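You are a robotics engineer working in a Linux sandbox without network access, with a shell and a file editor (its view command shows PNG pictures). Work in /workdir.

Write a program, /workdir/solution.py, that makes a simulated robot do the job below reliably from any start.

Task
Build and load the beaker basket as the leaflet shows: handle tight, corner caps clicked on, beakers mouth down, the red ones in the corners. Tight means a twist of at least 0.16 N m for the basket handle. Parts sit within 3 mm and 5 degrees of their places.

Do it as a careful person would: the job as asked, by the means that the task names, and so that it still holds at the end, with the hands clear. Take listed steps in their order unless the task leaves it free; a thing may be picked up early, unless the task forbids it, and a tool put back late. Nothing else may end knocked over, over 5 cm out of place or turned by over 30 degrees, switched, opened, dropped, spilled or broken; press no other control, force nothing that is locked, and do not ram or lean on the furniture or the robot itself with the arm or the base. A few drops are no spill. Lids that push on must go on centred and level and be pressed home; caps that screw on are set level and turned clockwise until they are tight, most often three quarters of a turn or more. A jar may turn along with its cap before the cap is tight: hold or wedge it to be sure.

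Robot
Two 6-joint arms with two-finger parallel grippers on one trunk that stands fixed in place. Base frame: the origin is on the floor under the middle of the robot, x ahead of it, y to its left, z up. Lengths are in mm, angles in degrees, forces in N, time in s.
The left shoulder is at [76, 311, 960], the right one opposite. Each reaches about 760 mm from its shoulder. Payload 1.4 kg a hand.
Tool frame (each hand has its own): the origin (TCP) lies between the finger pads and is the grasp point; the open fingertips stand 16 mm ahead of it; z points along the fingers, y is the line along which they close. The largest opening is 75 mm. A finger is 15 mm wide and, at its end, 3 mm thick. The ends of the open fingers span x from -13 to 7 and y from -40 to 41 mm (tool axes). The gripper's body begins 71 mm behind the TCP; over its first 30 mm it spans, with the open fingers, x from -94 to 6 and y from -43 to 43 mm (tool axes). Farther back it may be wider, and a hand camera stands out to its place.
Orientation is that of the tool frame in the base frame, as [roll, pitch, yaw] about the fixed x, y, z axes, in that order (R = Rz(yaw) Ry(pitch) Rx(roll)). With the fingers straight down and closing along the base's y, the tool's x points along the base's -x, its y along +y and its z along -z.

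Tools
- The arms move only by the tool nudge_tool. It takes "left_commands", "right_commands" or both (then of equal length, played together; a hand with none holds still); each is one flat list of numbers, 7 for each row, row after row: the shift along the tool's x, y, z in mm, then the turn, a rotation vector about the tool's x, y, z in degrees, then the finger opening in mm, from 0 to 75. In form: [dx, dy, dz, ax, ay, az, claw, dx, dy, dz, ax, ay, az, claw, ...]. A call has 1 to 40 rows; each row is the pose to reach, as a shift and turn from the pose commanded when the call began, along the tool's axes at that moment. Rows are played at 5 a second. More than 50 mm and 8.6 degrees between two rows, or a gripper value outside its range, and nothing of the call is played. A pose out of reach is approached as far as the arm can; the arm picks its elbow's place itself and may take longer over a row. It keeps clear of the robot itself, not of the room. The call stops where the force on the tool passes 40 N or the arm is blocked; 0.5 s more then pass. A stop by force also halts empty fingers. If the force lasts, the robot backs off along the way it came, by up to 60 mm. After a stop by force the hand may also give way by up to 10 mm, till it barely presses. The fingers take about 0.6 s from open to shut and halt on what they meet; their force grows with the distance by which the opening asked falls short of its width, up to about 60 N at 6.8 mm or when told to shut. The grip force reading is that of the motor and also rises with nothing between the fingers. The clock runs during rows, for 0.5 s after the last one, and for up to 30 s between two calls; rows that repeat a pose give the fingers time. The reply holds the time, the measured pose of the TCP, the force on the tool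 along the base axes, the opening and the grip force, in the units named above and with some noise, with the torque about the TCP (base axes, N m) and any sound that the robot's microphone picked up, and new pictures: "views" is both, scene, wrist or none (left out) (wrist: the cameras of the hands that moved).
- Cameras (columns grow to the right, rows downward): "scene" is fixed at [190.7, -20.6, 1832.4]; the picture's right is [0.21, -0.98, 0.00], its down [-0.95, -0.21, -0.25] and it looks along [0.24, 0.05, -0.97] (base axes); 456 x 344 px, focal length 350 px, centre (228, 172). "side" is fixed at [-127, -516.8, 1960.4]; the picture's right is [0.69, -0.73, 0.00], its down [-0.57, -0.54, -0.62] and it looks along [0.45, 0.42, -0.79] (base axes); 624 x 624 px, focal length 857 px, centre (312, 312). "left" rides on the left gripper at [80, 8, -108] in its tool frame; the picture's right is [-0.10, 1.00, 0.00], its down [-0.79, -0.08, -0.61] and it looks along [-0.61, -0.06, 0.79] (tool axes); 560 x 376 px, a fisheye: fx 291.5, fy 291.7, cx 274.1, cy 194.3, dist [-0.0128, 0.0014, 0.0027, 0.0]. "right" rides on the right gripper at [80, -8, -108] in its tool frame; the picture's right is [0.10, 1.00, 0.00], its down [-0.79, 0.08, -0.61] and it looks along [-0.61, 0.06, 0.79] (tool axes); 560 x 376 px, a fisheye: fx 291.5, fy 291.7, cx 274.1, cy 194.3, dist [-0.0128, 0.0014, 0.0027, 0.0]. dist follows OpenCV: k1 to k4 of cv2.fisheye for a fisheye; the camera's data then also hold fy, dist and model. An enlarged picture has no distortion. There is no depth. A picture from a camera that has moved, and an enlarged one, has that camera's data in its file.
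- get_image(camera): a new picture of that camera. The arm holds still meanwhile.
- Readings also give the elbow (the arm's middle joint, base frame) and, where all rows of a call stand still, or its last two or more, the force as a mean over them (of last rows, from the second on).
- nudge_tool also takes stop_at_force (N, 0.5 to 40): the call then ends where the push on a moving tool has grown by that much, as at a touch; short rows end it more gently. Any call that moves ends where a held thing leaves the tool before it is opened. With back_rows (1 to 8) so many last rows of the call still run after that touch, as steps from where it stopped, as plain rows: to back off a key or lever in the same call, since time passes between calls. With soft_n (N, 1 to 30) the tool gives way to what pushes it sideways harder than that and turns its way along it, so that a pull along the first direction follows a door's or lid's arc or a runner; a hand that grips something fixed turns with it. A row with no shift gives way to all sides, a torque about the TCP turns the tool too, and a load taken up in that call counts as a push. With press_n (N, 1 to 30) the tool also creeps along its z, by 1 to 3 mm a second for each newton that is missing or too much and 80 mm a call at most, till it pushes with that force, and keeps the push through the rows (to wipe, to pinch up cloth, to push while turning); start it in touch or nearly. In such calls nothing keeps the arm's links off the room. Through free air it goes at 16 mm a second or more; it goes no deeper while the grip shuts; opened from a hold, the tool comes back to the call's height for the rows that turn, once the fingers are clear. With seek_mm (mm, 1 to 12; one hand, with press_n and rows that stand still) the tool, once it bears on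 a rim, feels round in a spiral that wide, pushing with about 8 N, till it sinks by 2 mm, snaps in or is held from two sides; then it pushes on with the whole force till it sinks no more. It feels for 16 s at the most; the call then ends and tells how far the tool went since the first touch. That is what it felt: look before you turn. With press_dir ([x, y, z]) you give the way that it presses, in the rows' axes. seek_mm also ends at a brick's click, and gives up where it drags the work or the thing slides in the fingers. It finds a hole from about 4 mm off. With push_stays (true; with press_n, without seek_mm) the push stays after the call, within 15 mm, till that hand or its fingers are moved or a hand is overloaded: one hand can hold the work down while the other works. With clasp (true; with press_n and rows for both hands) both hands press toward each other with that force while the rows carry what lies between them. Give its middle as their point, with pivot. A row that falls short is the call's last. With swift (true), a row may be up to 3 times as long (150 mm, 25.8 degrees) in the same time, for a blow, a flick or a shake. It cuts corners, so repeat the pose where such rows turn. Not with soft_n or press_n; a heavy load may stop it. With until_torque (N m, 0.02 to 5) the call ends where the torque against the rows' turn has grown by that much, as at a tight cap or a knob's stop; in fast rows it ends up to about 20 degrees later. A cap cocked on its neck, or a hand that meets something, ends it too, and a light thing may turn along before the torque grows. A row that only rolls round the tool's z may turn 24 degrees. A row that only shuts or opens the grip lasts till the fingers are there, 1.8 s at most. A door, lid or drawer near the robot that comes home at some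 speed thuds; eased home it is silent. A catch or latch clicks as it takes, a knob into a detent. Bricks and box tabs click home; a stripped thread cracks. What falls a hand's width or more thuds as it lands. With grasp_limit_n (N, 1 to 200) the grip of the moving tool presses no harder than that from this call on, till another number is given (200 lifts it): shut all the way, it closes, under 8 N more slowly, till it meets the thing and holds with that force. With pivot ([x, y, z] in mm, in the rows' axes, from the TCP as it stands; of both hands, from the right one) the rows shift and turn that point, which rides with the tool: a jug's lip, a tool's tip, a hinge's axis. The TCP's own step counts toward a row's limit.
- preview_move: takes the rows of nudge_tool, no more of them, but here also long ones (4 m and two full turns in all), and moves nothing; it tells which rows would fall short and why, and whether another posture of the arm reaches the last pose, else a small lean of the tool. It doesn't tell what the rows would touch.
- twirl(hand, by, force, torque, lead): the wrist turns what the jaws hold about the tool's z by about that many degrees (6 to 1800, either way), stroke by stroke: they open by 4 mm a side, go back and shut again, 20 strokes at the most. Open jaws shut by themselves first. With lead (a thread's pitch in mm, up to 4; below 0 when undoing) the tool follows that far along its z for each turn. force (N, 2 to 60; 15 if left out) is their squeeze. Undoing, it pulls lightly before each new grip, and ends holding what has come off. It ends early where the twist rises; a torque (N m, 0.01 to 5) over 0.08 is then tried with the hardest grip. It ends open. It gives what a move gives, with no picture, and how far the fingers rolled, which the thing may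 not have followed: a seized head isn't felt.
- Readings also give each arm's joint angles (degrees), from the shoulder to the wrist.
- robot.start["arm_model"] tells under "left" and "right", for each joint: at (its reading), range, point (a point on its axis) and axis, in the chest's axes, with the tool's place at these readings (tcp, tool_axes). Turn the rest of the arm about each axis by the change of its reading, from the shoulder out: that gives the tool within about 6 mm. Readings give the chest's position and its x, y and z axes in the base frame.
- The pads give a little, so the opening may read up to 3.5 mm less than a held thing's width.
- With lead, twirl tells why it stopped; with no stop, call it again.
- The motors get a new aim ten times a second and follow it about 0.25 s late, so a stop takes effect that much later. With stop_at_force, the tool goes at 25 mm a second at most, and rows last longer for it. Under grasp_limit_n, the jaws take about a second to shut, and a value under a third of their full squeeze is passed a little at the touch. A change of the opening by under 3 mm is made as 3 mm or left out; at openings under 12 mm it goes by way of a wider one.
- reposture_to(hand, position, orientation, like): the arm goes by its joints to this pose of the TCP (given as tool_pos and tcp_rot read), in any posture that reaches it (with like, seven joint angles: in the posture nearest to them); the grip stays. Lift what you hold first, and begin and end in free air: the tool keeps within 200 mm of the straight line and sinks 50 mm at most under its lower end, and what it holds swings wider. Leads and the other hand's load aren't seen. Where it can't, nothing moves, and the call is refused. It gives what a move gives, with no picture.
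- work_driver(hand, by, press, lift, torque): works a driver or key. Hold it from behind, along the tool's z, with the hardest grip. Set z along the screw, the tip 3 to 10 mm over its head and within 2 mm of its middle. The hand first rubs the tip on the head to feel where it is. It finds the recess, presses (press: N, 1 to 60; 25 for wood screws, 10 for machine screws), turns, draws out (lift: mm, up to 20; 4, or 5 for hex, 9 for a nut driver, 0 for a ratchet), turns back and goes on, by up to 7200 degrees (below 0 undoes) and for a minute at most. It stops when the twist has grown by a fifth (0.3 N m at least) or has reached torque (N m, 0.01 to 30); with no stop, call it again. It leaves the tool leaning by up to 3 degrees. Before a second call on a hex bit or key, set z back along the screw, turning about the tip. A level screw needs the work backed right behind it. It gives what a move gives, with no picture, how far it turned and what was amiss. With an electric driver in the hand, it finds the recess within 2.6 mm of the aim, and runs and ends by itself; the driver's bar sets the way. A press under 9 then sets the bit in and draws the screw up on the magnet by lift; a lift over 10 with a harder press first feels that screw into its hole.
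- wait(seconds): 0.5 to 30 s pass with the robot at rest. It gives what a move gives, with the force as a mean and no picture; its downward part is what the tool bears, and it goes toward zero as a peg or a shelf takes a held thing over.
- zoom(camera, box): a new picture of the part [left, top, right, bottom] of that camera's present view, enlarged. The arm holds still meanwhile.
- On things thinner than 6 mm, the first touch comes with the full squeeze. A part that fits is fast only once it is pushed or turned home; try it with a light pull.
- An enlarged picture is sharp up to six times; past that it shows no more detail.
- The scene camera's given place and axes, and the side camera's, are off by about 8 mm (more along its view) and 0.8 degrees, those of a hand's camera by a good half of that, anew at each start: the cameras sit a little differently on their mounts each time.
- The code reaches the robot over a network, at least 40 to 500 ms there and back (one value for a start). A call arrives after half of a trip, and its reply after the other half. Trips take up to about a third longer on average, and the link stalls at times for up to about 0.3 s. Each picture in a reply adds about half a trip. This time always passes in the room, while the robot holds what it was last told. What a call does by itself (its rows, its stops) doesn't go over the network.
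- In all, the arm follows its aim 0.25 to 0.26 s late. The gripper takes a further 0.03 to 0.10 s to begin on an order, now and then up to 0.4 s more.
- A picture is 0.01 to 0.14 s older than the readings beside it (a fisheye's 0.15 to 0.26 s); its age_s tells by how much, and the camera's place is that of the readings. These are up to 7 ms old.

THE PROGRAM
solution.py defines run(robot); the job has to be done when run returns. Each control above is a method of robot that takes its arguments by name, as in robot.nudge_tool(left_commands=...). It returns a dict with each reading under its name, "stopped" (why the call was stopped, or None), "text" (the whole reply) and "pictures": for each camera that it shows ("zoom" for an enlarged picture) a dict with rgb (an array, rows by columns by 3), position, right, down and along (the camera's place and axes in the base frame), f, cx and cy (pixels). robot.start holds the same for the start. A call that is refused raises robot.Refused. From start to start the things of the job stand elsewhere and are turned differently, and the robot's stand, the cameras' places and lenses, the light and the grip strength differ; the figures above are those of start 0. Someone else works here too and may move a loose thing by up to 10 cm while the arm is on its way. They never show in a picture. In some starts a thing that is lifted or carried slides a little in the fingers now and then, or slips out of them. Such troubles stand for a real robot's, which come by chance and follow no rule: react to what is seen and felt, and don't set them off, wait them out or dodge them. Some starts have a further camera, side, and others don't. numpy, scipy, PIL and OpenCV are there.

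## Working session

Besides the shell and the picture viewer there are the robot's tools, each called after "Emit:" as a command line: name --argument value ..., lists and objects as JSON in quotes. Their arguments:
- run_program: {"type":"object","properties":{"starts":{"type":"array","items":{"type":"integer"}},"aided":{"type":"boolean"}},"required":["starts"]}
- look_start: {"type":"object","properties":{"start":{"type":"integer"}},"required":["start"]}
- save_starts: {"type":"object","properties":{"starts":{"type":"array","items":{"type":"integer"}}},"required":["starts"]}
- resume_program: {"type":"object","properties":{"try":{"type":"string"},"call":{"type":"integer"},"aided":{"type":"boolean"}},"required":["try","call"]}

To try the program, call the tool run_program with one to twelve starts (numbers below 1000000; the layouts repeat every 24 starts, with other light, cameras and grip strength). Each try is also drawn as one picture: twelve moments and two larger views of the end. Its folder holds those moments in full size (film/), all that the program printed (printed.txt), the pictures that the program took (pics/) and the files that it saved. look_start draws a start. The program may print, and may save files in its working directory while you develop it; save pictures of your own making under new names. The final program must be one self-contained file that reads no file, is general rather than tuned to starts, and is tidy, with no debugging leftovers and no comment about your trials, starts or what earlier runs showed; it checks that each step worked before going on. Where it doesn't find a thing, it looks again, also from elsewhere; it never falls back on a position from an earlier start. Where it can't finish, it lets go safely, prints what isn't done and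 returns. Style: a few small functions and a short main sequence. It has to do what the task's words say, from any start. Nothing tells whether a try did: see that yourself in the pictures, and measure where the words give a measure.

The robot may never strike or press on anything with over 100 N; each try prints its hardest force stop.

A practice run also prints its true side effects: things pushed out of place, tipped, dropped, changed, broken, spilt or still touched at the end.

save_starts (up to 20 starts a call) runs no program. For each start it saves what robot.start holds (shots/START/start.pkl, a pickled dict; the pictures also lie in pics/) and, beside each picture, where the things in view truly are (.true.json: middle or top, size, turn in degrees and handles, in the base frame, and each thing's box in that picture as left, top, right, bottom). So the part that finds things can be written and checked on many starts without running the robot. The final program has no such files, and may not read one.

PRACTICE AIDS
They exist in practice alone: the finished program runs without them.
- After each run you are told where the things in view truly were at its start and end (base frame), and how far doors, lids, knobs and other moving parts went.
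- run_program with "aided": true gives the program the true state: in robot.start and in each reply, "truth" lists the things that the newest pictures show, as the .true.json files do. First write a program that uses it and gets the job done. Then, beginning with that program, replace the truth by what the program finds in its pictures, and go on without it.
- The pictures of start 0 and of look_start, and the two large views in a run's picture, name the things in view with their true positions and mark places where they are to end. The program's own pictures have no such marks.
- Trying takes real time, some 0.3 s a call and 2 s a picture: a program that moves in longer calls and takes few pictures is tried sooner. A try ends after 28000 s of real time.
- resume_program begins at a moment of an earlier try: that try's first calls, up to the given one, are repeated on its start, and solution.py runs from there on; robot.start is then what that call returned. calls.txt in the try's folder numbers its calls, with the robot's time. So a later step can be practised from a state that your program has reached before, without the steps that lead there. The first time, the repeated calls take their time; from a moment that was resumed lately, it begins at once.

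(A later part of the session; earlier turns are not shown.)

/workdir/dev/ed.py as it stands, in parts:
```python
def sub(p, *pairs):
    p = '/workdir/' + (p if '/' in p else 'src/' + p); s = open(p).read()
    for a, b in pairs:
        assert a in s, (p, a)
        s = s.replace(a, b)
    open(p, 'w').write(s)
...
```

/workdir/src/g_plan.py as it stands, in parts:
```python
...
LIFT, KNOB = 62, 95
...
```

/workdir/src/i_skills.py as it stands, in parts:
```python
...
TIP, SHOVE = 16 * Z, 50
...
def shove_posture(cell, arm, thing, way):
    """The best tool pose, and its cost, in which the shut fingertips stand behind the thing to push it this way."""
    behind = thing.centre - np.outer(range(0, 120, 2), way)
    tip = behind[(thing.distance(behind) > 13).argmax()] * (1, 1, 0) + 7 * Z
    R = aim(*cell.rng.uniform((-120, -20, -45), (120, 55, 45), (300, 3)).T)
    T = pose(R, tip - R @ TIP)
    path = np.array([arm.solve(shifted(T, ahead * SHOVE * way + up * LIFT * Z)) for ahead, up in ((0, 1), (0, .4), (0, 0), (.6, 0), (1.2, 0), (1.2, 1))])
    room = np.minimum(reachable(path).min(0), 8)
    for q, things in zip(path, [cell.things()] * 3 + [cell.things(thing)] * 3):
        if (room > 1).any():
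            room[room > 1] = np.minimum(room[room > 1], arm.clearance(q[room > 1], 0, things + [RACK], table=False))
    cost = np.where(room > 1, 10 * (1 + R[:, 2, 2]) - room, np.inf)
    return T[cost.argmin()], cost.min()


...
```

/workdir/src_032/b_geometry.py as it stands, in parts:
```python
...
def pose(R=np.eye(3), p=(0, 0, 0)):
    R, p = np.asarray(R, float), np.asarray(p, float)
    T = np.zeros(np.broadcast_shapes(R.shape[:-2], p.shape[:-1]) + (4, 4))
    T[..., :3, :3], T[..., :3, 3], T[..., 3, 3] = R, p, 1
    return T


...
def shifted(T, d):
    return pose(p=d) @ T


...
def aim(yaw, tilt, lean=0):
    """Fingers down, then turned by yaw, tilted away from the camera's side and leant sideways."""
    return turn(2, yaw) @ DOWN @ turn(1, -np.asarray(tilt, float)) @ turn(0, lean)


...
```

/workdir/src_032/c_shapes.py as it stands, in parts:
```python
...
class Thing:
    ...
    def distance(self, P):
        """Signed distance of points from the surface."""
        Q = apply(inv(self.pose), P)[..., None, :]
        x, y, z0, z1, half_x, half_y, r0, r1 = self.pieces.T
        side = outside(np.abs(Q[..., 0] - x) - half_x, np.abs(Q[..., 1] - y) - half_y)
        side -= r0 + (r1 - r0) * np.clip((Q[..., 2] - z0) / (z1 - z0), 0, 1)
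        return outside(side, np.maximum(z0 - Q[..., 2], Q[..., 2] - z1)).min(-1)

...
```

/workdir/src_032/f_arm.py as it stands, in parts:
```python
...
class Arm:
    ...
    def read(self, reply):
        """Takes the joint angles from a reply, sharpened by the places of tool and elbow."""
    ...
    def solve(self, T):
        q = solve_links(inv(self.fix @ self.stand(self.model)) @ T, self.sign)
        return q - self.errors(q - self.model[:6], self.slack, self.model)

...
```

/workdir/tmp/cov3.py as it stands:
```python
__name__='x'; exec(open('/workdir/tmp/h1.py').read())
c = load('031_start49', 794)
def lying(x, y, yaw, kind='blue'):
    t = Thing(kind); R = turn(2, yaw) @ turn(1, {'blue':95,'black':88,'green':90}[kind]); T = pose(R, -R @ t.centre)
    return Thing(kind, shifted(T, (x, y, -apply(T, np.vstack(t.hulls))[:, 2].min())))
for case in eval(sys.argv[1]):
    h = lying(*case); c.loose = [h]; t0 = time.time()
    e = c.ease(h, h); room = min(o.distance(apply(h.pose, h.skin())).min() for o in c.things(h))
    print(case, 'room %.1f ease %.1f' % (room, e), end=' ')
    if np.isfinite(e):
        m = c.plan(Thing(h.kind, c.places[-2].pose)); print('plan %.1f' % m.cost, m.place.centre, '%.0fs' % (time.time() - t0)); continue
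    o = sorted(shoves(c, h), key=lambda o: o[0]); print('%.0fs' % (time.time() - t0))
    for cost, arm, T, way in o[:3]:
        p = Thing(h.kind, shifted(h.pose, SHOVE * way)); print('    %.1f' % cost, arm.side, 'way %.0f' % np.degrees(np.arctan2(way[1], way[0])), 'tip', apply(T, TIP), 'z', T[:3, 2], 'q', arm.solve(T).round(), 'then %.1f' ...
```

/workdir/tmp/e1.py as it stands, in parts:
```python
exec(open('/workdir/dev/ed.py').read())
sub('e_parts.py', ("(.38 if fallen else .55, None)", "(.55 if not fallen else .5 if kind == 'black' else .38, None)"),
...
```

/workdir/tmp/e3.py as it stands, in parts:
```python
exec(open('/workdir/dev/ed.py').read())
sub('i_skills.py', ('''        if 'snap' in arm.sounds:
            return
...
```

```bash
cd /workdir; python3 - <<'E'
exec(open('/workdir/dev/ed.py').read())
sub('i_skills.py',
("""    tip = behind[(thing.distance(behind) > 13).argmax()] * (1, 1, 0) + 7 * Z
    R = aim(*cell.rng.uniform((-120, -20, -45), (120, 55, 45), (300, 3)).T)
    T = pose(R, tip - R @ TIP)
    path = np.array([arm.solve(shifted(T, ahead * SHOVE * way + up * LIFT * Z)) for ahead, up in ((0, 1), (0, .4), (0, 0), (.6, 0), (1.2, 0), (1.2, 1))])
""","""    tip = behind[(thing.distance(behind) > 13).argmax()] - 4 * Z
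    R = aim(*cell.rng.uniform((-120, -20, -45), (120, 55, 45), (600, 3)).T)
    T = pose(R, tip - R @ TIP)
    stages = (0, 1), (0, .4), (0, 0), (.6, 0), (1.2, 0), (1.2, 1)
    path = np.array([arm.solve(shifted(T, ahead * SHOVE * way + up * LIFT * Z)) for ahead, up in stages])
"""))
E
(timeout 550 python3 tmp/cov3.py "((133,90,282),(136,90,288),(138,90,295),(135,84,285),(118,0,95),(118,40,265),(118,-45,95))" > tmp/o1.txt 2>&1 &  timeout 550 python3 tmp/cov3.py "((133,-90,78),(136,-90,72),(0,-118,0),(0,-109,0,'black'),(110,0,90,'black'),(0,110,0,'black'),(0,105,0,'green'),(105,0,90,'green'),(-105,30,90,'green'))" > tmp/o2.txt 2>&1; wait); cat tmp/o1.txt tmp/o2.txt
```

```text
(133, 90, 282) room 0.2 ease inf 2s
    -12.8 left way -75 tip [120.06 138.3   17.27] z [ 0.28 -0.57 -0.77] q [-1. 68. 59. 31. 56. 58.] then 7.2
    -1.0 left way -90 tip [133.   142.    17.27] z [ 0.25 -0.76 -0.59] q [  0.  69.  53.  32.  41. -38.] then 15.1
(136, 90, 288) room 1.1 ease inf 1s
    -14.4 left way -75 tip [123.06 138.3   17.27] z [ 0.27 -0.52 -0.82] q [ 0. 70. 52. 37. 60. 52.] then 5.7
(138, 90, 295) room 0.7 ease inf 1s
    -13.1 left way -75 tip [125.06 138.3   17.27] z [ 0.32 -0.62 -0.72] q [-0. 68. 57. 28. 52. 29.] then 4.8
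(135, 84, 285) room 0.5 ease inf 1s
    -11.2 left way -75 tip [122.06 132.3   17.27] z [ 0.2  -0.76 -0.62] q [  2.  69.  52.  37.  42. -45.] then 6.4
(118, 0, 95) room 2.3 ease inf 2s
(118, 40, 265) room 2.7 ease inf 1s
(118, -45, 95) room 2.1 ease inf 1s
(133, -90, 78) room -1.9 ease inf 1s
(136, -90, 72) room -0.4 ease inf 0s
(0, -118, 0) room -1.7 ease inf 7s
    -11.0 right way -165 tip [  50.23 -104.54   17.27] z [ 0.06  0.7  -0.71] q [12. 78. 38. 52. 47. 12.] then 2.9
    23.2 right way 0 tip [ -50.   -118.     17.27] z [ 0.39  0.02 -0.92] q [ 27.  38. 108.  17.  98.  88.] then inf
    23.9 right way 15 tip [ -50.23 -131.46   17.27] z [ 0.35 -0.06 -0.94] q [ 27.  38. 105.  24. 101.  90.] then inf
(0, -109, 0, 'black') room -1.9 ease inf 8s
(110, 0, 90, 'black') room 0.4 ease inf 2s
(0, 110, 0, 'black') room 2.2 ease 32.4 plan 25.2 [-111.11  240.05   14.62] 28s
(0, 105, 0, 'green') room 3.1 ease inf 6s
    -13.7 left way 165 tip [23.18 98.79  5.75] z [ 0.21 -0.35 -0.91] q [12. 51. 85. 25. 73. 22.] then 2.6
    -13.0 left way 15 tip [-23.18  98.79   5.75] z [ 0.56 -0.28 -0.78] q [ 19.  32. 126. -20.  86.  16.] then 2.7
    11.7 left way -165 tip [ 23.18 111.21   5.75] z [ 0.09 -0.3  -0.95] q [12. 57. 71. 40. 75. 12.] then 21.3
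(105, 0, 90, 'green') room 1.0 ease inf 1s
(-105, 30, 90, 'green') room -0.7 ease inf 14s
    -3.8 left way 105 tip [-98.79   6.82   5.75] z [ 0.55 -0.14 -0.82] q [ 51.  34. 124. -10. 110. -40.] then 6.2
    24.6 right way -90 tip [-105.     54.      5.75] z [ 0.52 -0.   -0.86] q [ 60.  63.  66.  39. 116. -33.] then inf
    24.8 left way 90 tip [-105.      6.      5.75] z [ 0.45 -0.01 -0.89] q [ 52.  37. 112.   9. 110. -39.] then inf
```

```bash
cd /workdir && ls && ls dev src tmp | head -150 && wc -l src/*.py && cat dev/mk.sh
```

```text
__pycache__
dev
pics
runs
shots
solution.py
src
src_023
src_030
src_031
src_032
start0
tmp
dev:
base.py
caps.json
dbg.py
e1.py
e2.py
e3.py
e4.py
e5.py
ed.py
explib.py
head.py
kin.py
lib.py
mk.sh
tile.py
undef.py
vis0.py
x1.py
x2.py
x3.py
x4.py
x5.py
x6.py
x7.py
x8.py
x9.py

src:
a_head.py
b_geometry.py
c_shapes.py
d_views.py
e_parts.py
f_arm.py
g_plan.py
h_cell.py
i_skills.py
j_main.py

tmp:
S.pkl
S2.pkl
a.png
b.png
b1.py
b2.py
b3.py
c1.py
c2.py
c3.py
c4.py
c5.py
cov.py
cov2.py
cov3.py
cov4.py
e.py
e1.py
e2.py
e3.py
e4.py
e_parts_old.py
f1.py
f2.py
f3.py
f4.py
f5.py
f6.py
f7.py
fr.pkl
g.pkl
g1.py
g2.py
h1.py
h2.py
h3.py
h4.py
j.py
j2.py
j3.py
k.py
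k1.py
k2.py
k3.py
k4.py
k5.py
left1.png
m0.png
m1.png
mont.py
o.py
o1.txt
o2.txt
ortho.py
p.py
p1.py
p2.py
p3.py
p4.py
p4a.txt
p4b.txt
p5.py
p6.py
p7.py
r1.py
r2.py
right0.png
s1.py
s6.py
scene0.png
side0.png
solution_032.py
t1.py
t2.py
t3.py
t4.py
t5.py
t6.py
v.py
v0.png
v1.png
v2.png
v3.png
v4.png
v5.png
   22 src/a_head.py
  114 src/b_geometry.py
   93 src/c_shapes.py
  244 src/d_views.py
  162 src/e_parts.py
  316 src/f_arm.py
  103 src/g_plan.py
  285 src/h_cell.py
  325 src/i_skills.py
   85 src/j_main.py
 1749 total
#!/bin/bash
cd /workdir; cat src/[a-z]_*.py > solution.py; if [ -n "$1" ]; then cat dev/dbg.py >> solution.py; for f in "$@"; do cat dev/$f.py >> solution.py; done; fi; python3 -m py_compile solution.py; wc -l solution.py
```

```bash
cd /workdir && cat src/j_main.py
```

```text
# ---------------------------------------------------------------- the job

SETTERS = {'yellow': set_divider, 'teal': set_divider, 'black': set_handle, 'green': set_cap, 'red': set_beaker, 'blue': set_beaker}


def fill(cell, place):
    """Brings a part to its place, or to a spot from which that is easier; a posture in which this fails is noted."""
    move = cell.plan(place)
    if not np.isfinite(move.cost):
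        if not np.isfinite(cell.ease(move.thing, move.thing)):
            shove(cell, move.thing)
        raise Trouble(f'there was no way to bring the {NAMES[place.kind]} to its place')
    arm = move.arm
    arm.balks.append(arm.solve(move.start @ move.grip))
    take(cell, move)
    arm.balks[-1] = arm.solve(move.end @ move.grip)
    for attempt in range(4):
        if attempt == 3:
            move.reverse()
        try:
            if attempt:
                arm.rise(CLEAR)
            else:
                arm.line(shifted(arm.tool, LIFT * rising(move.start)), .6)
            (SETTERS[place.kind] if move.place is place else set_down)(cell, move)
            break
        except Trouble as trouble:
            if not arm.holds() or attempt == 3:
                raise
            print('Trying again:', trouble)
    release(cell, move)
    arm.balks.pop()


def let_go(cell):
    """Sets down whatever is still held, opens the hands and takes them clear."""
    for arm in cell.arms:
        if arm.holds():
            with suppress(Trouble):
                arm.line(shifted(arm.tool, (8 - arm.tool[2, 3]) * Z), .3, stop_at_force=8)
        arm.held = None
        with suppress(Trouble):
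            if arm.claw == 0:
                arm.grip(min(arm.width + 12, 75))
            arm.rise(CLEAR)
    cell.park()


def build(cell):
    """Works through the leaflet; after a setback it clears its hands and looks over the table anew."""
    tries, lost = Counter(), True
    while cell.undone():
        place = cell.undone()[0]
        tries[place] += 1
        if tries[place] > 10:
            raise Trouble(f'a {NAMES[place.kind]} could not be put in place')
        try:
            if lost:
                let_go(cell)
                cell.survey()
                lost = False
            if not cell.part_at(place):
                fill(cell, place)
            elif place.kind == 'black':
                tighten(cell, cell.part_at(place))
            if not cell.undone():
                cell.inspect()
        except (Trouble, ValueError, cell.robot.Refused) as trouble:
            print('Setback:', trouble)
            lost = True


def run(robot):
    cell = Cell(robot)
    try:
        cell.register_cameras()
        for arm in cell.arms:
            cell.calibrate(arm)
        build(cell)
    except (Trouble, ValueError, robot.Refused) as trouble:
        print('Giving up:', trouble)
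    with suppress(Trouble, robot.Refused):
        let_go(cell)
    left = [NAMES[place.kind] for place in cell.undone()]
    print('Not done: ' + ', '.join(left) if left else 'The basket is built and loaded.')
```

```bash
cd /workdir && cat src/i_skills.py
```

```text
# ---------------------------------------------------------------- taking and placing

CLEAR = 125
SQUEEZE = {'yellow': 40, 'teal': 40, 'red': 18, 'blue': 18, 'green': 50, 'black': 45}


def nearest(poses, T):
    return poses[np.argmin([norm(rotvec(one[:3, :3] @ T[:3, :3].T)) for one in poses])]


def come_near(cell, arm, thing, T):
    """Brings the tool to a pose over the thing and looks at it from there."""
    cell.park(but=arm)
    arm.travel(arm.solve(T), cell.things())
    before = thing.centre
    share, _ = refit(thing, cell.close_views(arm, thing), cell.things(thing), (7, 4, 2, 2), resting_spread(thing, 4))
    if share < .4 or norm(thing.centre - before) > 8:
        raise Trouble(f'the {NAMES[thing.kind]} is not where it was')


def take(cell, move):
    """Looks at the thing from close by and grips it."""
    arm, thing, up = move.arm, move.thing, rising(move.start)
    arm.claw, arm.sounds = move.opening, ''
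    come_near(cell, arm, thing, shifted(move.start @ move.grip, 45 * up))
    move.start = nearest(stances(thing), move.start)
    grip = move.start @ move.grip
    point = apply(grip, PAD)
    arm.align(shifted(grip, 24 * up), point + 24 * up, 1.2)
    arm.line(grip, .5)
    arm.align(grip, point, 1.5)
    arm.grip(0, SQUEEZE[thing.kind])
    if not .7 * WIDTHS[thing.kind] - 1 < arm.width < 1.15 * WIDTHS[thing.kind] + 3.5:
        raise Trouble(f'the grip on the {NAMES[thing.kind]} failed')
    arm.held = centred(inv(arm.tool) @ move.start, move), thing
    cell.loose.remove(thing)


def centred(in_hand, move):
    """The pose in the hand once the fingers have squared the thing up between them, but for a skew that is meant."""
    if move.thing.round:
        R = rot(np.degrees(np.arcsin(move.grip[2, 1]) - np.arcsin(in_hand[1, 2])) * unit(np.cross(in_hand[:3, 2], Y)))
    else:
        R = rot(np.degrees(np.cross(in_hand[:3, 1], Y)) * np.sign(in_hand[1, 1]))
    T = pose(R, PAD - R @ PAD) @ in_hand
    return shifted(T, -Y * apply(T, Z * apply(inv(T), PAD)[2])[1])


def measure_held(cell, arm):
    """Finds the held thing in the pictures; it counts as having slid only where that fits them clearly better."""
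    in_hand, thing = arm.held
    thing.pose = arm.tool @ in_hand
    views = cell.close_views(arm, thing)
    axes, trials = np.kron(np.eye(2), arm.tool[:3, :3]), []
    still = [2.5, 1, 2.5, .3, .6, .3] if thing.round else [2.5, 1.5, 2.5, 1, 4, 1]
    for spread, reaches, doubt in ((still, (4, 2.5, 2, 1.5), 0), ([8, 1.5, 8, 3, 12, 3], (14, 8, 4, 2, 1.5), .15 if thing.round else .04)):
        thing.pose = arm.tool @ in_hand
        share, length = refit(thing, views, cell.things(), reaches, axes @ np.diag(1 / np.square(spread)) @ axes.T)
        trials.append((share - doubt, thing.pose))
    hidden = length < 15
    share, thing.pose = trials[0] if hidden else max(trials, key=lambda trial: trial[0])
    if share < .25 and not hidden:
        raise Trouble(f'the {NAMES[thing.kind]} is not seen in the hand')
    arm.held = inv(arm.tool) @ thing.pose, thing


def holding(move, rise=0., turn_by=np.eye(4)):
    """The tool pose that puts the held thing so high over its place; a round thing keeps its turn."""
    (in_hand, thing), end = move.arm.held, move.end
    if thing.round and abs(end[2, 2]) > .9:
        D = (move.arm.tool @ in_hand)[:3, :3].T @ end[:3, :3]
        end = end @ pose(turn(2, np.degrees(np.arctan2(D[0, 1] - D[1, 0], D[0, 0] + D[1, 1]))))
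    return shifted(end @ turn_by, rise * Z) @ inv(in_hand)


def foot(move):
    """Where the held thing's foot is, seen from its place."""
    return (inv(move.end) @ move.arm.tool @ move.arm.held[0])[:3, 3]


def height(move):
    return (move.end[:3, :3] @ foot(move))[2]


def hover(cell, move, rise, within, turn_by=np.eye(4)):
    """Holds the thing so high over its place, by the pictures."""
    arm = move.arm
    for _ in range(3):
        aimed = shifted(move.end @ turn_by, rise * Z)[:3, 3]
        arm.align(holding(move, rise, turn_by), aimed, within, 0 if move.thing.round else 1.5, min(rise - .5, 3))
        measure_held(cell, arm)
        if norm((arm.tool @ arm.held[0] - move.end @ turn_by)[:2, 3]) < within + .6:
            return


def circling(force, turns=2):
    """Side forces that go round and grow."""
    return np.vstack([np.tile(ring(8), (turns, 1)) * np.linspace(.3, 1, 8 * turns)[:, None] * force, np.zeros((2, 3))])


def carry(cell, move, rise):
    arm = move.arm
    arm.travel(arm.solve(shifted(move.end, rise * Z) @ inv(arm.held[0])), cell.things())
    measure_held(cell, arm)


def release(cell, move):
    """Opens the fingers, draws back and looks where the thing has come to rest; a cap's click is proof enough."""
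    arm, thing = move.arm, move.thing
    clicked = thing.kind == 'green' and 'snap' in arm.sounds
    thing.pose = move.end if clicked else shifted(arm.tool @ arm.held[0], -Z * height(move) * (thing.kind != 'black'))
    arm.held = None
    (cell.built if clicked else cell.loose).append(thing)
    arm.grip(arm.width + 11.5)
    arm.rise(arm.tool[2, 3] + 45)
    if not clicked:
        if refit(thing, cell.close_views(arm, thing), cell.things(thing), (6, 3, 2, 1.5), resting_spread(thing, 4))[0] < .4:
            raise Trouble(f'the {NAMES[thing.kind]} is not where it was let go')
        if move.place in cell.places:
            cell.book(thing, move.place)


def set_divider(cell, move):
    """Dips one end into its slot, slides it up to the wall, levels the divider and presses it down."""
    arm, depth = move.arm, RIM - FLOOR
    carry(cell, move, depth + 24)
    first = max((1, -1), key=lambda side: arm.solve(holding(move, depth, pose(turn(1, 6 * side))))[2])
    for side in (first, first, -first, first, -first):
        dipped = pose(turn(1, 6 * side), (-1.5 * side, 0, 0))
        hover(cell, move, depth + 16, .8, dipped)
        against = pose(p=(5 * side, 0, 0))
        arm.line([holding(move, depth, dipped), holding(move, depth, against @ dipped), holding(move, depth - 14, against)], .25)
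        measure_held(cell, arm)
        if move.thing.points()[::2, 2].max() < RIM - 3:
            arm.line(holding(move, 0), .4)
            arm.push(-8 * Z, PAD)
            measure_held(cell, arm)
            if height(move) < 4:
                return
        arm.line(holding(move, depth + 16), .4)
    raise Trouble('the divider does not go into its slots')


def set_beaker(cell, move):
    """Lowers the beaker into its cell, centres it just over the floor and lets it down along the shoulder's arc."""
    arm = move.arm
    carry(cell, move, LIFT + 4)
    hover(cell, move, LIFT, 1.5)
    arm.line(holding(move, 5), .5)
    arc = arm.jacobian(arm.q, move.end[:3, 3])[:3, 1] @ move.end[:3, :3]
    hover(cell, move, 2.5, .7, pose(p=arc / arc[2] * (2.5, 2.5, 0)))
    arm.push(-2 * Z, PAD)


def press_home(move):
    """Presses harder and harder, as long as the cap stays on its peg, till a snap is heard."""
    arm = move.arm
    with suppress(Trouble):
        for force in (12, 17, 22, 27, 32):
            if 'snap' not in arm.sounds and norm(foot(move)[:2]) < 5 and -4.5 < height(move) < 5:
                arm.push(-force * Z, PAD)


def set_cap(cell, move):
    """Wiggles the cap onto its peg and presses it home; where it sticks, the next try aims to the other side.

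    One that is down on its peg without a click is let go, to be gripped anew.
    """
    arm, beside = move.arm, np.zeros(3)
    carry(cell, move, 30)
    for _ in range(5):
        hover(cell, move, PEG - RIM + 4, .6, pose(p=beside))
        arm.line(holding(move, 4, pose(p=beside)), .3)
        for side, inward in ((2, 0), (3, 1), (3.5, 1.5)):
            if height(move) > 2.5 and norm(foot(move)[:2]) < 4 and 'snap' not in arm.sounds:
                to_peg = move.end[:3, :3] @ -unit(foot(move) * (1, 1, 0))
                arm.push(-1.5 * side * Z, arm.held[0][:3, 3], circling(side) + inward * to_peg)
        if 'snap' not in arm.sounds:
            measure_held(cell, arm)
            press_home(move)
        if 'snap' in arm.sounds or norm(foot(move)) < 3:
            return
        beside = np.clip((beside - foot(move)) * (.7, .7, 0), -2.5, 2.5)
        arm.line(shifted(arm.tool, (PEG - RIM + 7 - height(move)) * Z), .4)
    raise Trouble('the cap does not click on')


def set_handle(cell, move):
    arm = move.arm
    carry(cell, move, LIFT + 4)
    hover(cell, move, LIFT - 4, 1.5)
    for _ in range(5):
        hover(cell, move, STUD - BOSS + 6, .8)
        arm.line(holding(move, 2), .3)
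        if height(move) > 7:
            arm.push(-2 * Z, arm.held[0][:3, 3], circling(1))
        measure_held(cell, arm)
        if height(move) < 9.5 and norm(foot(move)[:2]) < 3:
            return
        arm.line(holding(move, STUD - BOSS + 8), .4)
    raise Trouble('the handle does not go onto its stud')


def set_down(cell, move):
    carry(cell, move, LIFT)
    move.arm.line(holding(move, 8), .5)
    move.arm.line(holding(move, -1), .3)


# ---------------------------------------------------------------- pushing a thing out of a corner

TIP, SHOVE = 16 * Z, 50


def off_table(thing):
    return norm(thing.centre[:2] - np.clip(thing.centre[:2], *TABLE))


def shove_posture(cell, arm, thing, way):
    """The best tool pose, and its cost, in which the shut fingertips stand behind the thing to push it this way."""
    behind = thing.centre - np.outer(range(0, 120, 2), way)
    tip = behind[(thing.distance(behind) > 13).argmax()] - 4 * Z
    R = aim(*cell.rng.uniform((-120, -20, -45), (120, 55, 45), (600, 3)).T)
    T = pose(R, tip - R @ TIP)
    stages = (0, 1), (0, .4), (0, 0), (.6, 0), (1.2, 0), (1.2, 1)
    path = np.array([arm.solve(shifted(T, ahead * SHOVE * way + up * LIFT * Z)) for ahead, up in stages])
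    room = np.minimum(reachable(path).min(0), 8)
    for q, things in zip(path, [cell.things()] * 3 + [cell.things(thing)] * 3):
        if (room > 1).any():
            room[room > 1] = np.minimum(room[room > 1], arm.clearance(q[room > 1], 0, things + [RACK], table=False))
    cost = np.where(room > 1, 10 * (1 + R[:, 2, 2]) - room, np.inf)
    return T[cost.argmin()], cost.min()


def shoves(cell, thing):
    """The free ways of pushing a thing along the table: cost, arm, tool pose and way. Sliding goes before rolling."""
    others, skin = cell.things(thing) + [RACK], apply(thing.pose, thing.skin())
    for way in ring(24):
        pushed = Thing(thing.kind, shifted(thing.pose, SHOVE * way))
        rooms = [min(other.distance(skin + gone * way).min() for other in others) for gone in np.linspace(0, SHOVE, 6)]
        if min(rooms) > min(rooms[0], 0) - 3 and off_table(pushed) < off_table(thing) + 15:
            for arm in cell.arms:
                T, cost = shove_posture(cell, arm, thing, way)
                if np.isfinite(cost):
                    cost += min(cell.ease(pushed, thing), 40) - min(rooms[-1], 20) / 4 - 10 * abs(way @ thing.pose[:3, 2])
                    yield cost, arm, T, way


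def shove(cell, thing):
    """Pushes a thing that the fingers can't get round slowly toward where they can."""
    options = list(shoves(cell, thing))
    if not options:
        raise Trouble(f'the {NAMES[thing.kind]} is out of reach')
    _, arm, T, way = min(options, key=lambda option: option[0])
    arm.grip(0)
    come_near(cell, arm, thing, shifted(T, LIFT * Z))
    arm.line(T, .4)
    arm.line(shifted(T, 1.2 * SHOVE * way), .1)
    arm.rise(CLEAR)


# ---------------------------------------------------------------- screwing the handle on

ON_KNOB = np.array([-2, 0, 5.])
TIGHT = .25  # N m over the twist of free turning: the 0.16 that is asked for, and a margin for the joints' friction


def on_knob(handle, yaw, tilt):
    R = aim(yaw, tilt)
    return pose(R, apply(handle.pose, KNOB * Z) - R @ ON_KNOB)


def best_stroke(cell, handle):
    """The arm, tilt and yaws that give a long clockwise turn of the knob with the hand nearly upright."""
    strokes, yaws = [], np.arange(126, -127, -7)
    for arm in cell.arms:
        for tilt in range(5, 56, 5):
            q = arm.solve(on_knob(handle, yaws, tilt))
            good = (reachable(q) > 8) & (q[:, 2] > 58) & (arm.clearance(q, 55, cell.things(handle)) > 10)
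            for part in np.split(yaws, np.flatnonzero(np.diff(good)) + 1):
                if good[yaws == part[0]]:
                    spare = max(len(part) - 20, 0) // 2
                    strokes.append((min(len(part), 20) - tilt / 5, arm, tilt, part[spare:len(part) - spare]))
    if not strokes:
        raise Trouble('the handle is out of reach')
    return max(strokes, key=lambda stroke: stroke[0])[1:]


def stroke(arm, handle, tilt, yaws, twists):
    """Turns the knob step by step, bearing down so that the basket stays put; tells whether it has come tight."""
    yaw = yaws[0]
    while yaw > yaws[-1]:
        free = np.median(twists)
        risen = (max(twists[-3:]) - free) / TIGHT
        yaw = max(yaw - (12 if risen < .33 else 3 if risen < .75 else 1.5), yaws[-1])
        T = on_knob(handle, yaw, tilt)
        q = arm.solve(shifted(T, np.clip((apply(arm.tool, ON_KNOB) - apply(T, ON_KNOB))[2], -4, 4) * Z))
        arm.send([q + arm.drag(q, q - arm.q) + arm.lead(q, -9 * Z)] * 2)
        twists.append(arm.reply[arm.side + '_ft_torque'][2])
        if twists[-1] > free + TIGHT and twists[-2] > free + TIGHT / 2:
            return True
    return False


def tighten(cell, handle):
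    """Turns the knob clockwise, stroke by stroke, till the twist has risen well over what counts as tight."""
    arm, tilt, yaws = best_stroke(cell, handle)
    cell.park(but=arm)
    arm.claw, twists = 55, [.05] * 4
    arm.travel(arm.solve(shifted(on_knob(handle, yaws[0], tilt), 40 * Z)), cell.things())
    for _ in range(2500 // np.ptp(yaws)):
        if refit(handle, cell.close_views(arm, handle), cell.things(handle), (5, 3, 2), [3, 3, 2, 3, 3, 1])[0] < .3:
            cell.built.remove(handle)
            raise Trouble('the handle has left its stud')
        arm.align(on_knob(handle, yaws[0], tilt), apply(handle.pose, KNOB * Z), 1.)
        arm.grip(0, SQUEEZE['black'])
        cell.tight = stroke(arm, handle, tilt, yaws, twists)
        arm.send([arm.q])
        arm.grip(55)
        if cell.tight:
            return arm.rise(CLEAR + 30)
        arm.line(on_knob(handle, yaws[::-1], tilt))
    raise Trouble('the handle does not come tight')
```

```bash
cd /workdir && cat src/g_plan.py src/h_cell.py
```

```text
# ---------------------------------------------------------------- choosing a grip

LIFT, KNOB = 62, 95
WIDTHS = {'yellow': 4, 'teal': 4, 'red': 40, 'blue': 40, 'green': 20, 'black': 31}


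@cache
def grips(kind):
    """Tool poses in a thing's frame, closing along its y, and what each costs. The dear ones are for awkward cases."""
    usual, other = np.arange(-70, 71, 5), np.arange(30, 331, 10)
    if kind in ('yellow', 'teal'):
        ways = [((x, 0, z), aim(0, range(-20, 61, 5)), abs(x) / 25 + (z - 42) / 3) for x in (0, -15, 15, -48, 48) for z in (42, 46)]
    elif kind == 'black':
        ways = [((0, 0, KNOB), aim(0, range(-95, 96, 5)), 0)]
        skewed = [(turn(0, skew) @ aim(0, np.r_[-140:-99:5, 100:141:3]), 20 + abs(skew) / 15) for skew in (0, -10, 10, -20, 20, -28, 28)]
        ways += [(8 * Z - 3 * R[..., 2], R, cost) for R, cost in skewed]
    elif kind == 'green':
        ways = [(Z * (5 + 7 * np.abs(aim(0, usual)[:, 2]).sum(1, keepdims=True)), aim(0, usual), 0)]
        ways += [(10 * Z - 4 * aim(0, other)[..., 2], aim(0, other), 8)]
    else:
        ways = [(58 * Z, aim(0, usual), 0), (63 * Z, aim(0, usual), 1.5), (48 * Z - 5 * aim(0, other)[..., 2], aim(0, other), 8),
                (12 * Z, aim(0, 180 + usual[::2]), 8)]
    return (np.concatenate([pose(R, point - R @ PAD) for point, R, _ in ways]),
            np.concatenate([np.full(len(R), cost) for _, R, cost in ways]))


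def stances(thing):
    """The poses that the thing may be taken to have, by its symmetry; a leaning divider rights itself in the grip."""
    T, up = thing.pose, thing.pose[:3, 2]
    if thing.round and abs(up[2]) > .95:
        R = turn(2, np.arange(0, 360, 10)) @ turn(0, 0 if up[2] > 0 else 180)
        return pose(R, thing.centre - R @ Z * thing.height / 2)
    if thing.round:
        side, rolls = unit(np.cross(Z, up)), np.add.outer([0, 180], [0, -5, 5, -11, 11, -18, 18, -26, 26])
        return pose(np.c_[np.cross(side, up), side, up], T[:3, 3]) @ pose(turn(2, rolls.ravel()))
    roll = np.degrees(np.arcsin(T[2, 1]))
    R = turn(0, -roll * (np.array([0, .4, .8]) if abs(roll) > 12 else np.ones(1)))
    return (T @ pose(R, 43 * (Z - R @ Z)) @ pose(turn(2, [[0], [180]]))).reshape(-1, 4, 4)


def rising(T):
    """The way out for a thing in this pose."""
    return np.where(T[..., 2:3, 2] > .8, T[..., :3, 2], Z)


class Approach:
    """How one arm best takes or leaves a thing, for each of its grips: cost, the thing's stance and the opening."""

    def __init__(self, arm, thing, others, leaving, allowed):
        self.arm, self.thing = arm, thing
        grip, self.stances = grips(thing.kind)[0], stances(thing)
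        T, up = self.stances[:, None] @ grip, rising(self.stances)[:, None]
        q, high = arm.solve(T), arm.solve(shifted(T, LIFT * up))
        margin = np.minimum(reachable(q), reachable(high))
        tilt = np.degrees(np.arccos(-T[..., 2, 2].clip(-1, 1)))
        cost = (tilt / 40) ** 2 + 4 / np.maximum(margin + 2, 2) + (q[..., 5] / 110) ** 2 + ((q[..., 4] - 90) / 70) ** 2
        cost += (np.maximum(72 - q[..., 2], 0) / (14 if leaving else 22)) ** 2
        cost += thing.round * (T[..., 2, 1] / .15) ** 2
        cost += sum(2 * np.exp(-(norm(q - posture) / 20) ** 2) for posture in arm.balks)
        able = (margin > 1) & (tilt < 72) & (q[..., 0] > -35) & (q[..., 0] < 75) & allowed
        able &= cost <= np.sort(np.where(able, cost, 99), 0)[min(11, len(cost) - 1)]
        room, opening = np.full(cost.shape, -9.), np.zeros(cost.shape)
        for gap in (5,) if leaving else (10, 6.5, 4, 2.5):
            wide = WIDTHS[thing.kind] + 2 * gap
            todo = able & (room < gap)
            if todo.any():
                stages = [(0, wide), (.2, wide), (.5, wide)] + [(up, WIDTHS[thing.kind] - 2) for up in (.1, .35, .65)]
                free = np.min([arm.clearance(q[todo] + (high - q)[todo] * up, span, others, table=False) for up, span in stages], 0)
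                if not leaving:
                    free = np.minimum(free, 1.3 * arm.clearance(q[todo], wide, [thing], table=False))
                free[arm.clearance(q[todo], wide, []) < 1.5] = -9
                opening[todo] = np.where(free > room[todo], wide, opening[todo])
                room[todo] = np.maximum(free, room[todo])
        cost = np.where(room > -1.5, cost + 12 / np.maximum(room + 1, 1) + 10 * np.maximum(.5 - room, 0), np.inf)
        self.stance = cost.argmin(0)
        best = self.stance, np.arange(len(grip))
        self.cost, self.opening = cost[best], opening[best]


class Move:
    """One arm's best way of taking a thing from where it is to a place."""

    def __init__(self, take, leave):
        self.arm, self.thing, self.place = take.arm, take.thing, leave.thing
        poses, cost = grips(self.thing.kind)
        total = cost + take.cost + leave.cost
        k = total.argmin()
        self.cost, self.grip, self.opening = total[k], poses[k], take.opening[k]
        self.start, self.turn = take.stances[take.stance[k]], inv(self.place.pose) @ leave.stances[leave.stance[k]]

    @property
    def end(self):
        return self.place.pose @ self.turn

    def reverse(self):
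        """Makes the place that the thing came from its goal."""
        self.place, self.turn = Thing(self.thing.kind, self.start), np.eye(4)


def best_move(takes, leaves):
    return min((Move(take, leave) for take in takes for leave in leaves if take.arm is leave.arm), key=lambda move: move.cost)


# ---------------------------------------------------------------- the work cell

TABLE_GUESS = 745  # the table's height, as a first guess for the cameras
TABLE = (-175, -280), (90, 290)  # corners of the area where things may be set down
EASY = 12  # a move that costs more is weighed against setting the thing down on the way
COUNTS = {'red': 4, 'blue': 4, 'yellow': 2, 'teal': 2, 'green': 4, 'black': 1}
NAMES = {'red': 'red beaker', 'blue': 'blue beaker', 'yellow': 'yellow divider', 'teal': 'teal divider',
         'green': 'corner cap', 'black': 'handle'}


def around(centre, half, height=0):
    return np.array([(a * half, b * half, z) for a, b in CORNERS + SIDES for z in (0, height)]) + centre


class Cell:
    """The two arms, the fixed cameras and what is known of the things on the table."""

    def __init__(self, robot):
        self.robot, self.rng = robot, np.random.default_rng(0)
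        self.arms = [Arm(robot, 'right'), Arm(robot, 'left')]
        self.cameras, self.loose, self.built, self.tight = {}, [], [], False
        self.basket, self.places = Thing('basket'), leaflet_places()

    def things(self, but=None):
        return [thing for thing in [self.basket, LEAFLET] + self.built + self.loose if thing is not but]

    def part_at(self, place):
        return next((thing for thing in self.built if norm(thing.centre - place.centre) < 15), None)

    def undone(self):
        """The places that still need work, in their order."""
        return [place for place in self.places if not self.part_at(place) or place.kind == 'black' and not self.tight]

    def book(self, thing, place):
        """Counts a loose thing as built in if it sits in this place; a cap has to click as well."""
        if sits(thing, place) and place.kind != 'green':
            thing.pose = thing.pose if thing.round else place.pose
            self.loose.remove(thing)
            self.built.append(thing)

    def within_basket(self, thing):
        return np.abs(apply(inv(self.basket.pose), thing.centre)[:2]).max() < POST + 5

    def park(self, but=None):
        for arm in self.arms:
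            if arm is not but and np.abs(arm.q - PARK).max() > 5:
                arm.travel(PARK, self.things())

    def fixed_view(self, camera, points, to_basket=None):
        whole = View(self.robot.start['pictures'][camera])
        to_basket = self.cameras[camera] if to_basket is None else to_basket
        whole.pose = to_basket @ whole.told
        view = zoom(self.robot, camera, whole.px(points))
        view.pose = to_basket @ view.told
        view.screens = [body for arm in self.arms for body in arm.bodies() if self.cameras]
        return view

    def register(self, camera, to_basket, half):
        """Finds the basket from a fixed camera; the first that sees it gives the arms their first guess."""
        view = self.fixed_view(camera, around(0, half), to_basket)
        if not find_basket(view, 1, half + 50):
            return False
        view = self.fixed_view(camera, around(0, 115, RIM), view.pose @ inv(view.told))
        match_basket(view, (3, 2, 1.5, 1), [20, 20, 20, 1, 1, 1])
        self.cameras[camera] = to_basket = view.pose @ inv(view.told)
        if len(self.cameras) == 1:
            R = turn(2, rotvec(to_basket[:3, :3])[2])
            for arm in self.arms:
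                arm.base = pose(R, R @ (arm.foot - inv(to_basket)[:3, 3]))
        return True

    def register_cameras(self):
        areas = [((480, 0), 250)] + [((x, y), 160) for x in (480, 380, 600) for y in (0, -170, 170)]
        for camera in [name for name in ('scene', 'side') if name in self.robot.start['pictures']]:
            guesses = [(T, half) for T in self.cameras.values() for half in (150, 220)]
            for to_basket, half in guesses or [(pose(p=-np.r_[middle, TABLE_GUESS]), half) for middle, half in areas]:
                if self.register(camera, to_basket, half):
                    break
        if not self.cameras:
            raise Trouble('the basket was not found')

    def vantages(self, arm, target, low, high, tilts=(0, 45), count=600):
        """Postures, well over the things, from which the hand's camera has the target in view."""
        draw = self.rng.uniform
        R = aim(draw(-100, 100, count), draw(*tilts, count), draw(-20, 20, count))
        ray = unit(np.c_[draw(-.3, .3, count), draw(-.45, -.1, count), np.ones(count)])
        ray = (R @ arm.mount[:3, :3] @ ray[..., None])[..., 0]
        eye = target + ray * (draw(low, high, count) / np.minimum(ray[:, 2], -.01))[:, None]
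        T = pose(R, eye - R @ arm.mount[:3, 3])
        q = arm.solve(T)
        q = q[(reachable(q) > 3) & (ray[:, 2] < -.55) & (T[:, 2, 3] > 150) & (T[:, 0, 3] < 70) & (q[:, 1] > 5)
              & (q[:, 0] > -30) & (q[:, 0] < 60) & (np.abs(q[:, 4] - 90) < 50)]
        return q[arm.clearance(q, 75, self.things()) > 20] if len(q) else q

    def calibrate(self, arm):
        """Shows the basket to the hand's camera in postures that differ as much as they can."""
        self.park(but=arm)
        choice = self.vantages(arm, np.zeros(3), 190, 290, count=3000)
        tour = [np.median(choice, 0)]
        for _ in range(12):
            tour.append(choice[np.min([norm((choice - q) / choice.std(0)) for q in tour], 0).argmax()])
        first, spare = tour[1:8], tour[8:]
        for q in [choice[norm(choice - tour[0]).argmin()]] + sorted(first, key=lambda q: q[5]) + spare:
            arm.travel(q, self.things())
            view = arm.picture(around(0, 105 if arm.sightings else 125, RIM))
            found = find_basket(view, 6)
            if found:
                arm.learn(view, found[0])
            if len(arm.sightings) >= 8:
                return
        raise Trouble(f'the {arm.side} hand could not get its bearings')

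    def overview(self, arm, target, half=170):
        """A wide picture of a part of the table from a hand's camera."""
        self.park(but=arm)
        choice = self.vantages(arm, np.r_[target, 0], 290, 380, tilts=(-25, 5))
        if not len(choice):
            return []
        arm.travel(choice[norm((choice - choice.mean(0)) / (choice.std(0) + 1)).argmin()], self.things())
        return [self.hand_view(arm, around(np.r_[target, 0], half, 60))]

    def table_views(self, *strips):
        return [self.fixed_view(camera, around((15, y, 0), 215, 70)) for camera in self.cameras for y in strips]

    def missing(self, kind):
        return COUNTS[kind] - sum(thing.kind == kind for thing in self.loose + self.built)

    def seek(self, views, fallen):
        for kind in COUNTS:
            while self.missing(kind) > 0 and (thing := search(kind, views, self.things(), fallen)):
                self.loose.append(thing)
        for thing in self.loose:
            refit(thing, views, self.things(thing), (4, 3), resting_spread(thing, 10))

    def check_place(self, views, place):
        """Looks whether a part stands in the place that was worked on last."""
        thing = Thing(place.kind, place.pose)
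        if not self.part_at(place) and refit(thing, views, self.things(), (4, 3, 2), resting_spread(thing, 3))[0] > .55:
            self.loose.append(thing)
            self.book(thing, place)

    def survey(self):
        """Finds all loose things anew, looking from more places while some are missing."""
        views = []
        self.follow_basket()
        for targets in ([(30, -210), (30, 210)], [(-130, -60), (130, 60)], [(130, -130), (-100, 230), (0, -1)]):
            for target in targets:
                views += self.overview(self.arms[int(target[1] > 0)], target)
            self.park()
            self.loose, seen = [], views + self.table_views(-150, 160)
            self.check_place(seen, self.undone()[0])
            for fallen in (False, True):
                self.seek(seen + self.table_views(*[280] * fallen), fallen)
                if not any(self.missing(kind) for kind in COUNTS):
                    return

    def inspect(self):
        """Looks at the beakers in the basket; those that don't sit well count as loose again."""
        self.park()
        views = self.follow_basket()
        views = self.overview(self.arms[0], self.basket.pose[:2, 3], 125) + views
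        for place in self.places:
            thing = self.part_at(place)
            if thing and place.kind in ('red', 'blue'):
                share, length = refit(thing, views, self.things(thing), (5, 3, 2, 1.5), resting_spread(thing, 3))
                if length > 20 and (share < .3 or not sits(thing, place, 2.6)):
                    self.built.remove(thing)
                    self.loose.append(thing)

    def follow_basket(self):
        """Moves the basket, with all that is in it, to where the fixed cameras have it; gives their views."""
        was = self.basket.pose
        views = [self.fixed_view(camera, around(was[:3, 3], 118, 85)) for camera in self.cameras]
        outside = self.loose + [arm.held[1] for arm in self.arms if arm.held]

        def trial(T, views):
            return locate_basket(views, T, outside + [Thing(thing.kind, T @ inv(was) @ thing.pose) for thing in self.built])

        T, share = trial(was, views)
        for doubt, reach in ((.65, 18), (.4, 108)):
            if share < doubt:
                wide = [self.fixed_view(camera, around(was[:3, 3], 220, 85)) for camera in self.cameras] if reach > 50 else views
                found = max((trial(guess, wide) for guess in basket_guesses(wide, was, reach)), key=lambda found: found[1])
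                if found[1] > max(share + .1, .5):
                    T, share = found
        push = T @ inv(was)
        if share > .4 and norm(apply(push, self.basket.points()) - self.basket.points()).max() > .8:
            for thing in [self.basket] + self.built + self.places:
                thing.pose = push @ thing.pose
        return views

    def hand_view(self, arm, points):
        """A picture from the hand's camera, set right by as much of the basket as it shows."""
        view = arm.picture(points)
        guess, others = view.pose, self.built + self.loose + ([arm.held[1]] if arm.held else [])
        known, agree = match_basket(view, (4, 2.5, 1.5), [1.5, 1.5, 1.5, .25, .25, .25], self.basket, others)
        if agree.sum() > 60 and agree.mean() > .45 or agree.sum() > 25 and agree.mean() > .55:
            arm.learn(view, known)
        else:
            view.pose = guess
        view.screens = [hand_shape(arm.width, arm.tool)]
        return view

    def close_views(self, arm, thing):
        points = thing.centre + (thing.points() - thing.centre) * (1 + 25 / thing.radius)
        views = self.follow_basket()
        if not self.within_basket(thing):
            views = [self.fixed_view(camera, points) for camera in self.cameras]
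        return [self.hand_view(arm, np.vstack([points, around(thing.centre * (1, 1, 0), 45)]))] + views

    def approaches(self, thing, moved, leaving=False, partners=None, more=()):
        """Each arm's approach to a thing, with the grips that also serve at the other end of the move."""
        others = [*self.things(moved), *more] + [RACK] * thing.round
        allowed = [np.isfinite(partner.cost) for partner in partners] if partners else [True, True]
        return [Approach(arm, thing, others, leaving, some) for arm, some in zip(self.arms, allowed)]

    def ease(self, thing, moved, more=()):
        """What the easiest grip on a thing costs; infinite where there is none."""
        return min(take.cost.min() for take in self.approaches(thing, moved, more=more))

    def free_spots(self, thing, count):
        """The thing at rest in places on the table that have room around them; one that has fallen may also lie."""
        others, ways, spots = self.things(thing) + [RACK], list(resting_poses(thing.kind, not stands(thing))), []
        for _ in range(100 * count):
            way = self.rng.permutation(ways[int(thing.kind != 'black' and not stands(thing) and self.rng.random() < .8)])[0]
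            spot = Thing(thing.kind, shifted(way, np.r_[self.rng.uniform(*TABLE), 0]))
            skin = apply(spot.pose, spot.skin())
            if (np.clip(skin[:, :2], *TABLE) == skin[:, :2]).all():
                spots.append((min(other.distance(skin).min() for other in others), spot))
        spots = sorted(spots, key=lambda spot: -min(spot[0], 28))[:count]
        return [spot for room, spot in spots if room > 10]

    def relays(self, thing, place):
        """Moves of a thing to spots on the table, each with what it costs to get on to the place that way."""
        takes, leaves = self.approaches(thing, thing), self.approaches(place, thing, True)
        for spot in self.free_spots(thing, 10 if stands(thing) else 50):
            move = best_move(takes, self.approaches(spot, thing, True, takes))
            if np.isfinite(move.cost):
                onward = best_move(self.approaches(spot, thing, False, leaves), leaves).cost
                move.cost = 4 + .5 * move.cost + min(onward, 60 + spot.centre[0] / 10)
                yield move

    def early_moves(self):
        """Moves that fetch a cap from behind the basket before the dividers and the handle bar the way."""
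        for cap in self.loose:
            if cap.kind == 'green' and cap.centre[0] > POST:
                if self.ease(cap, cap, self.places[:5]) > max(self.ease(cap, cap) + 2, 6):
                    return list(self.relays(cap, self.places[5]))
        return []

    def plan(self, place):
        """The best way to bring a loose thing to a place, or else a move that makes the work easier."""
        things = [thing for thing in self.loose if thing.kind == place.kind]
        things = ([thing for thing in things if norm(thing.centre - place.centre) < 30]
                  or [thing for thing in things if self.within_basket(thing)] or things)
        if not things:
            raise Trouble(f'no {NAMES[place.kind]} was found')
        moves = self.early_moves()
        if not moves:
            takes = [take for thing in things for take in self.approaches(thing, thing)]
            moves = [best_move(takes, self.approaches(place, things[0] if len(things) == 1 else None, True))]
            if moves[0].cost > EASY and place.round:
                moves += self.relays(min(takes, key=lambda take: take.cost.min()).thing, place)
        return min(moves, key=lambda move: move.cost)


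def stands(thing):
    return thing.pose[2, 2] > .9


def sits(thing, place, slack=2.):
    """Whether a part is in its place, as far as the pictures can tell; they show heights and a divider's ends less well."""
    miss = (thing.centre - place.centre) @ place.pose[:3, :3] * (1 if place.round else .3, 1, .4)
    return norm(miss) < (slack if place.kind in ('red', 'blue') else 4) and thing.pose[2, 2] > np.cos(np.radians(4))


def leaflet_places():
    """Where the parts belong, in the leaflet's order; of a kind the far ones come first."""
    places = [Thing('yellow', pose(p=(0, side * SLOT, FLOOR))) for side in (1, -1)]
    places += [Thing('teal', pose(turn(2, 90), (side * SLOT, 0, FLOOR))) for side in (1, -1)]
    places += [Thing('black', pose(p=BOSS * Z))] + [Thing('green', pose(p=(a * POST, b * POST, RIM))) for a, b in CORNERS]
    cells = sorted(CORNERS + SIDES, key=lambda cell: (-cell[0], cell[1]))
    return places + [Thing('red' if a and b else 'blue', pose(p=(a * CELL, b * CELL, FLOOR))) for a, b in cells]
```

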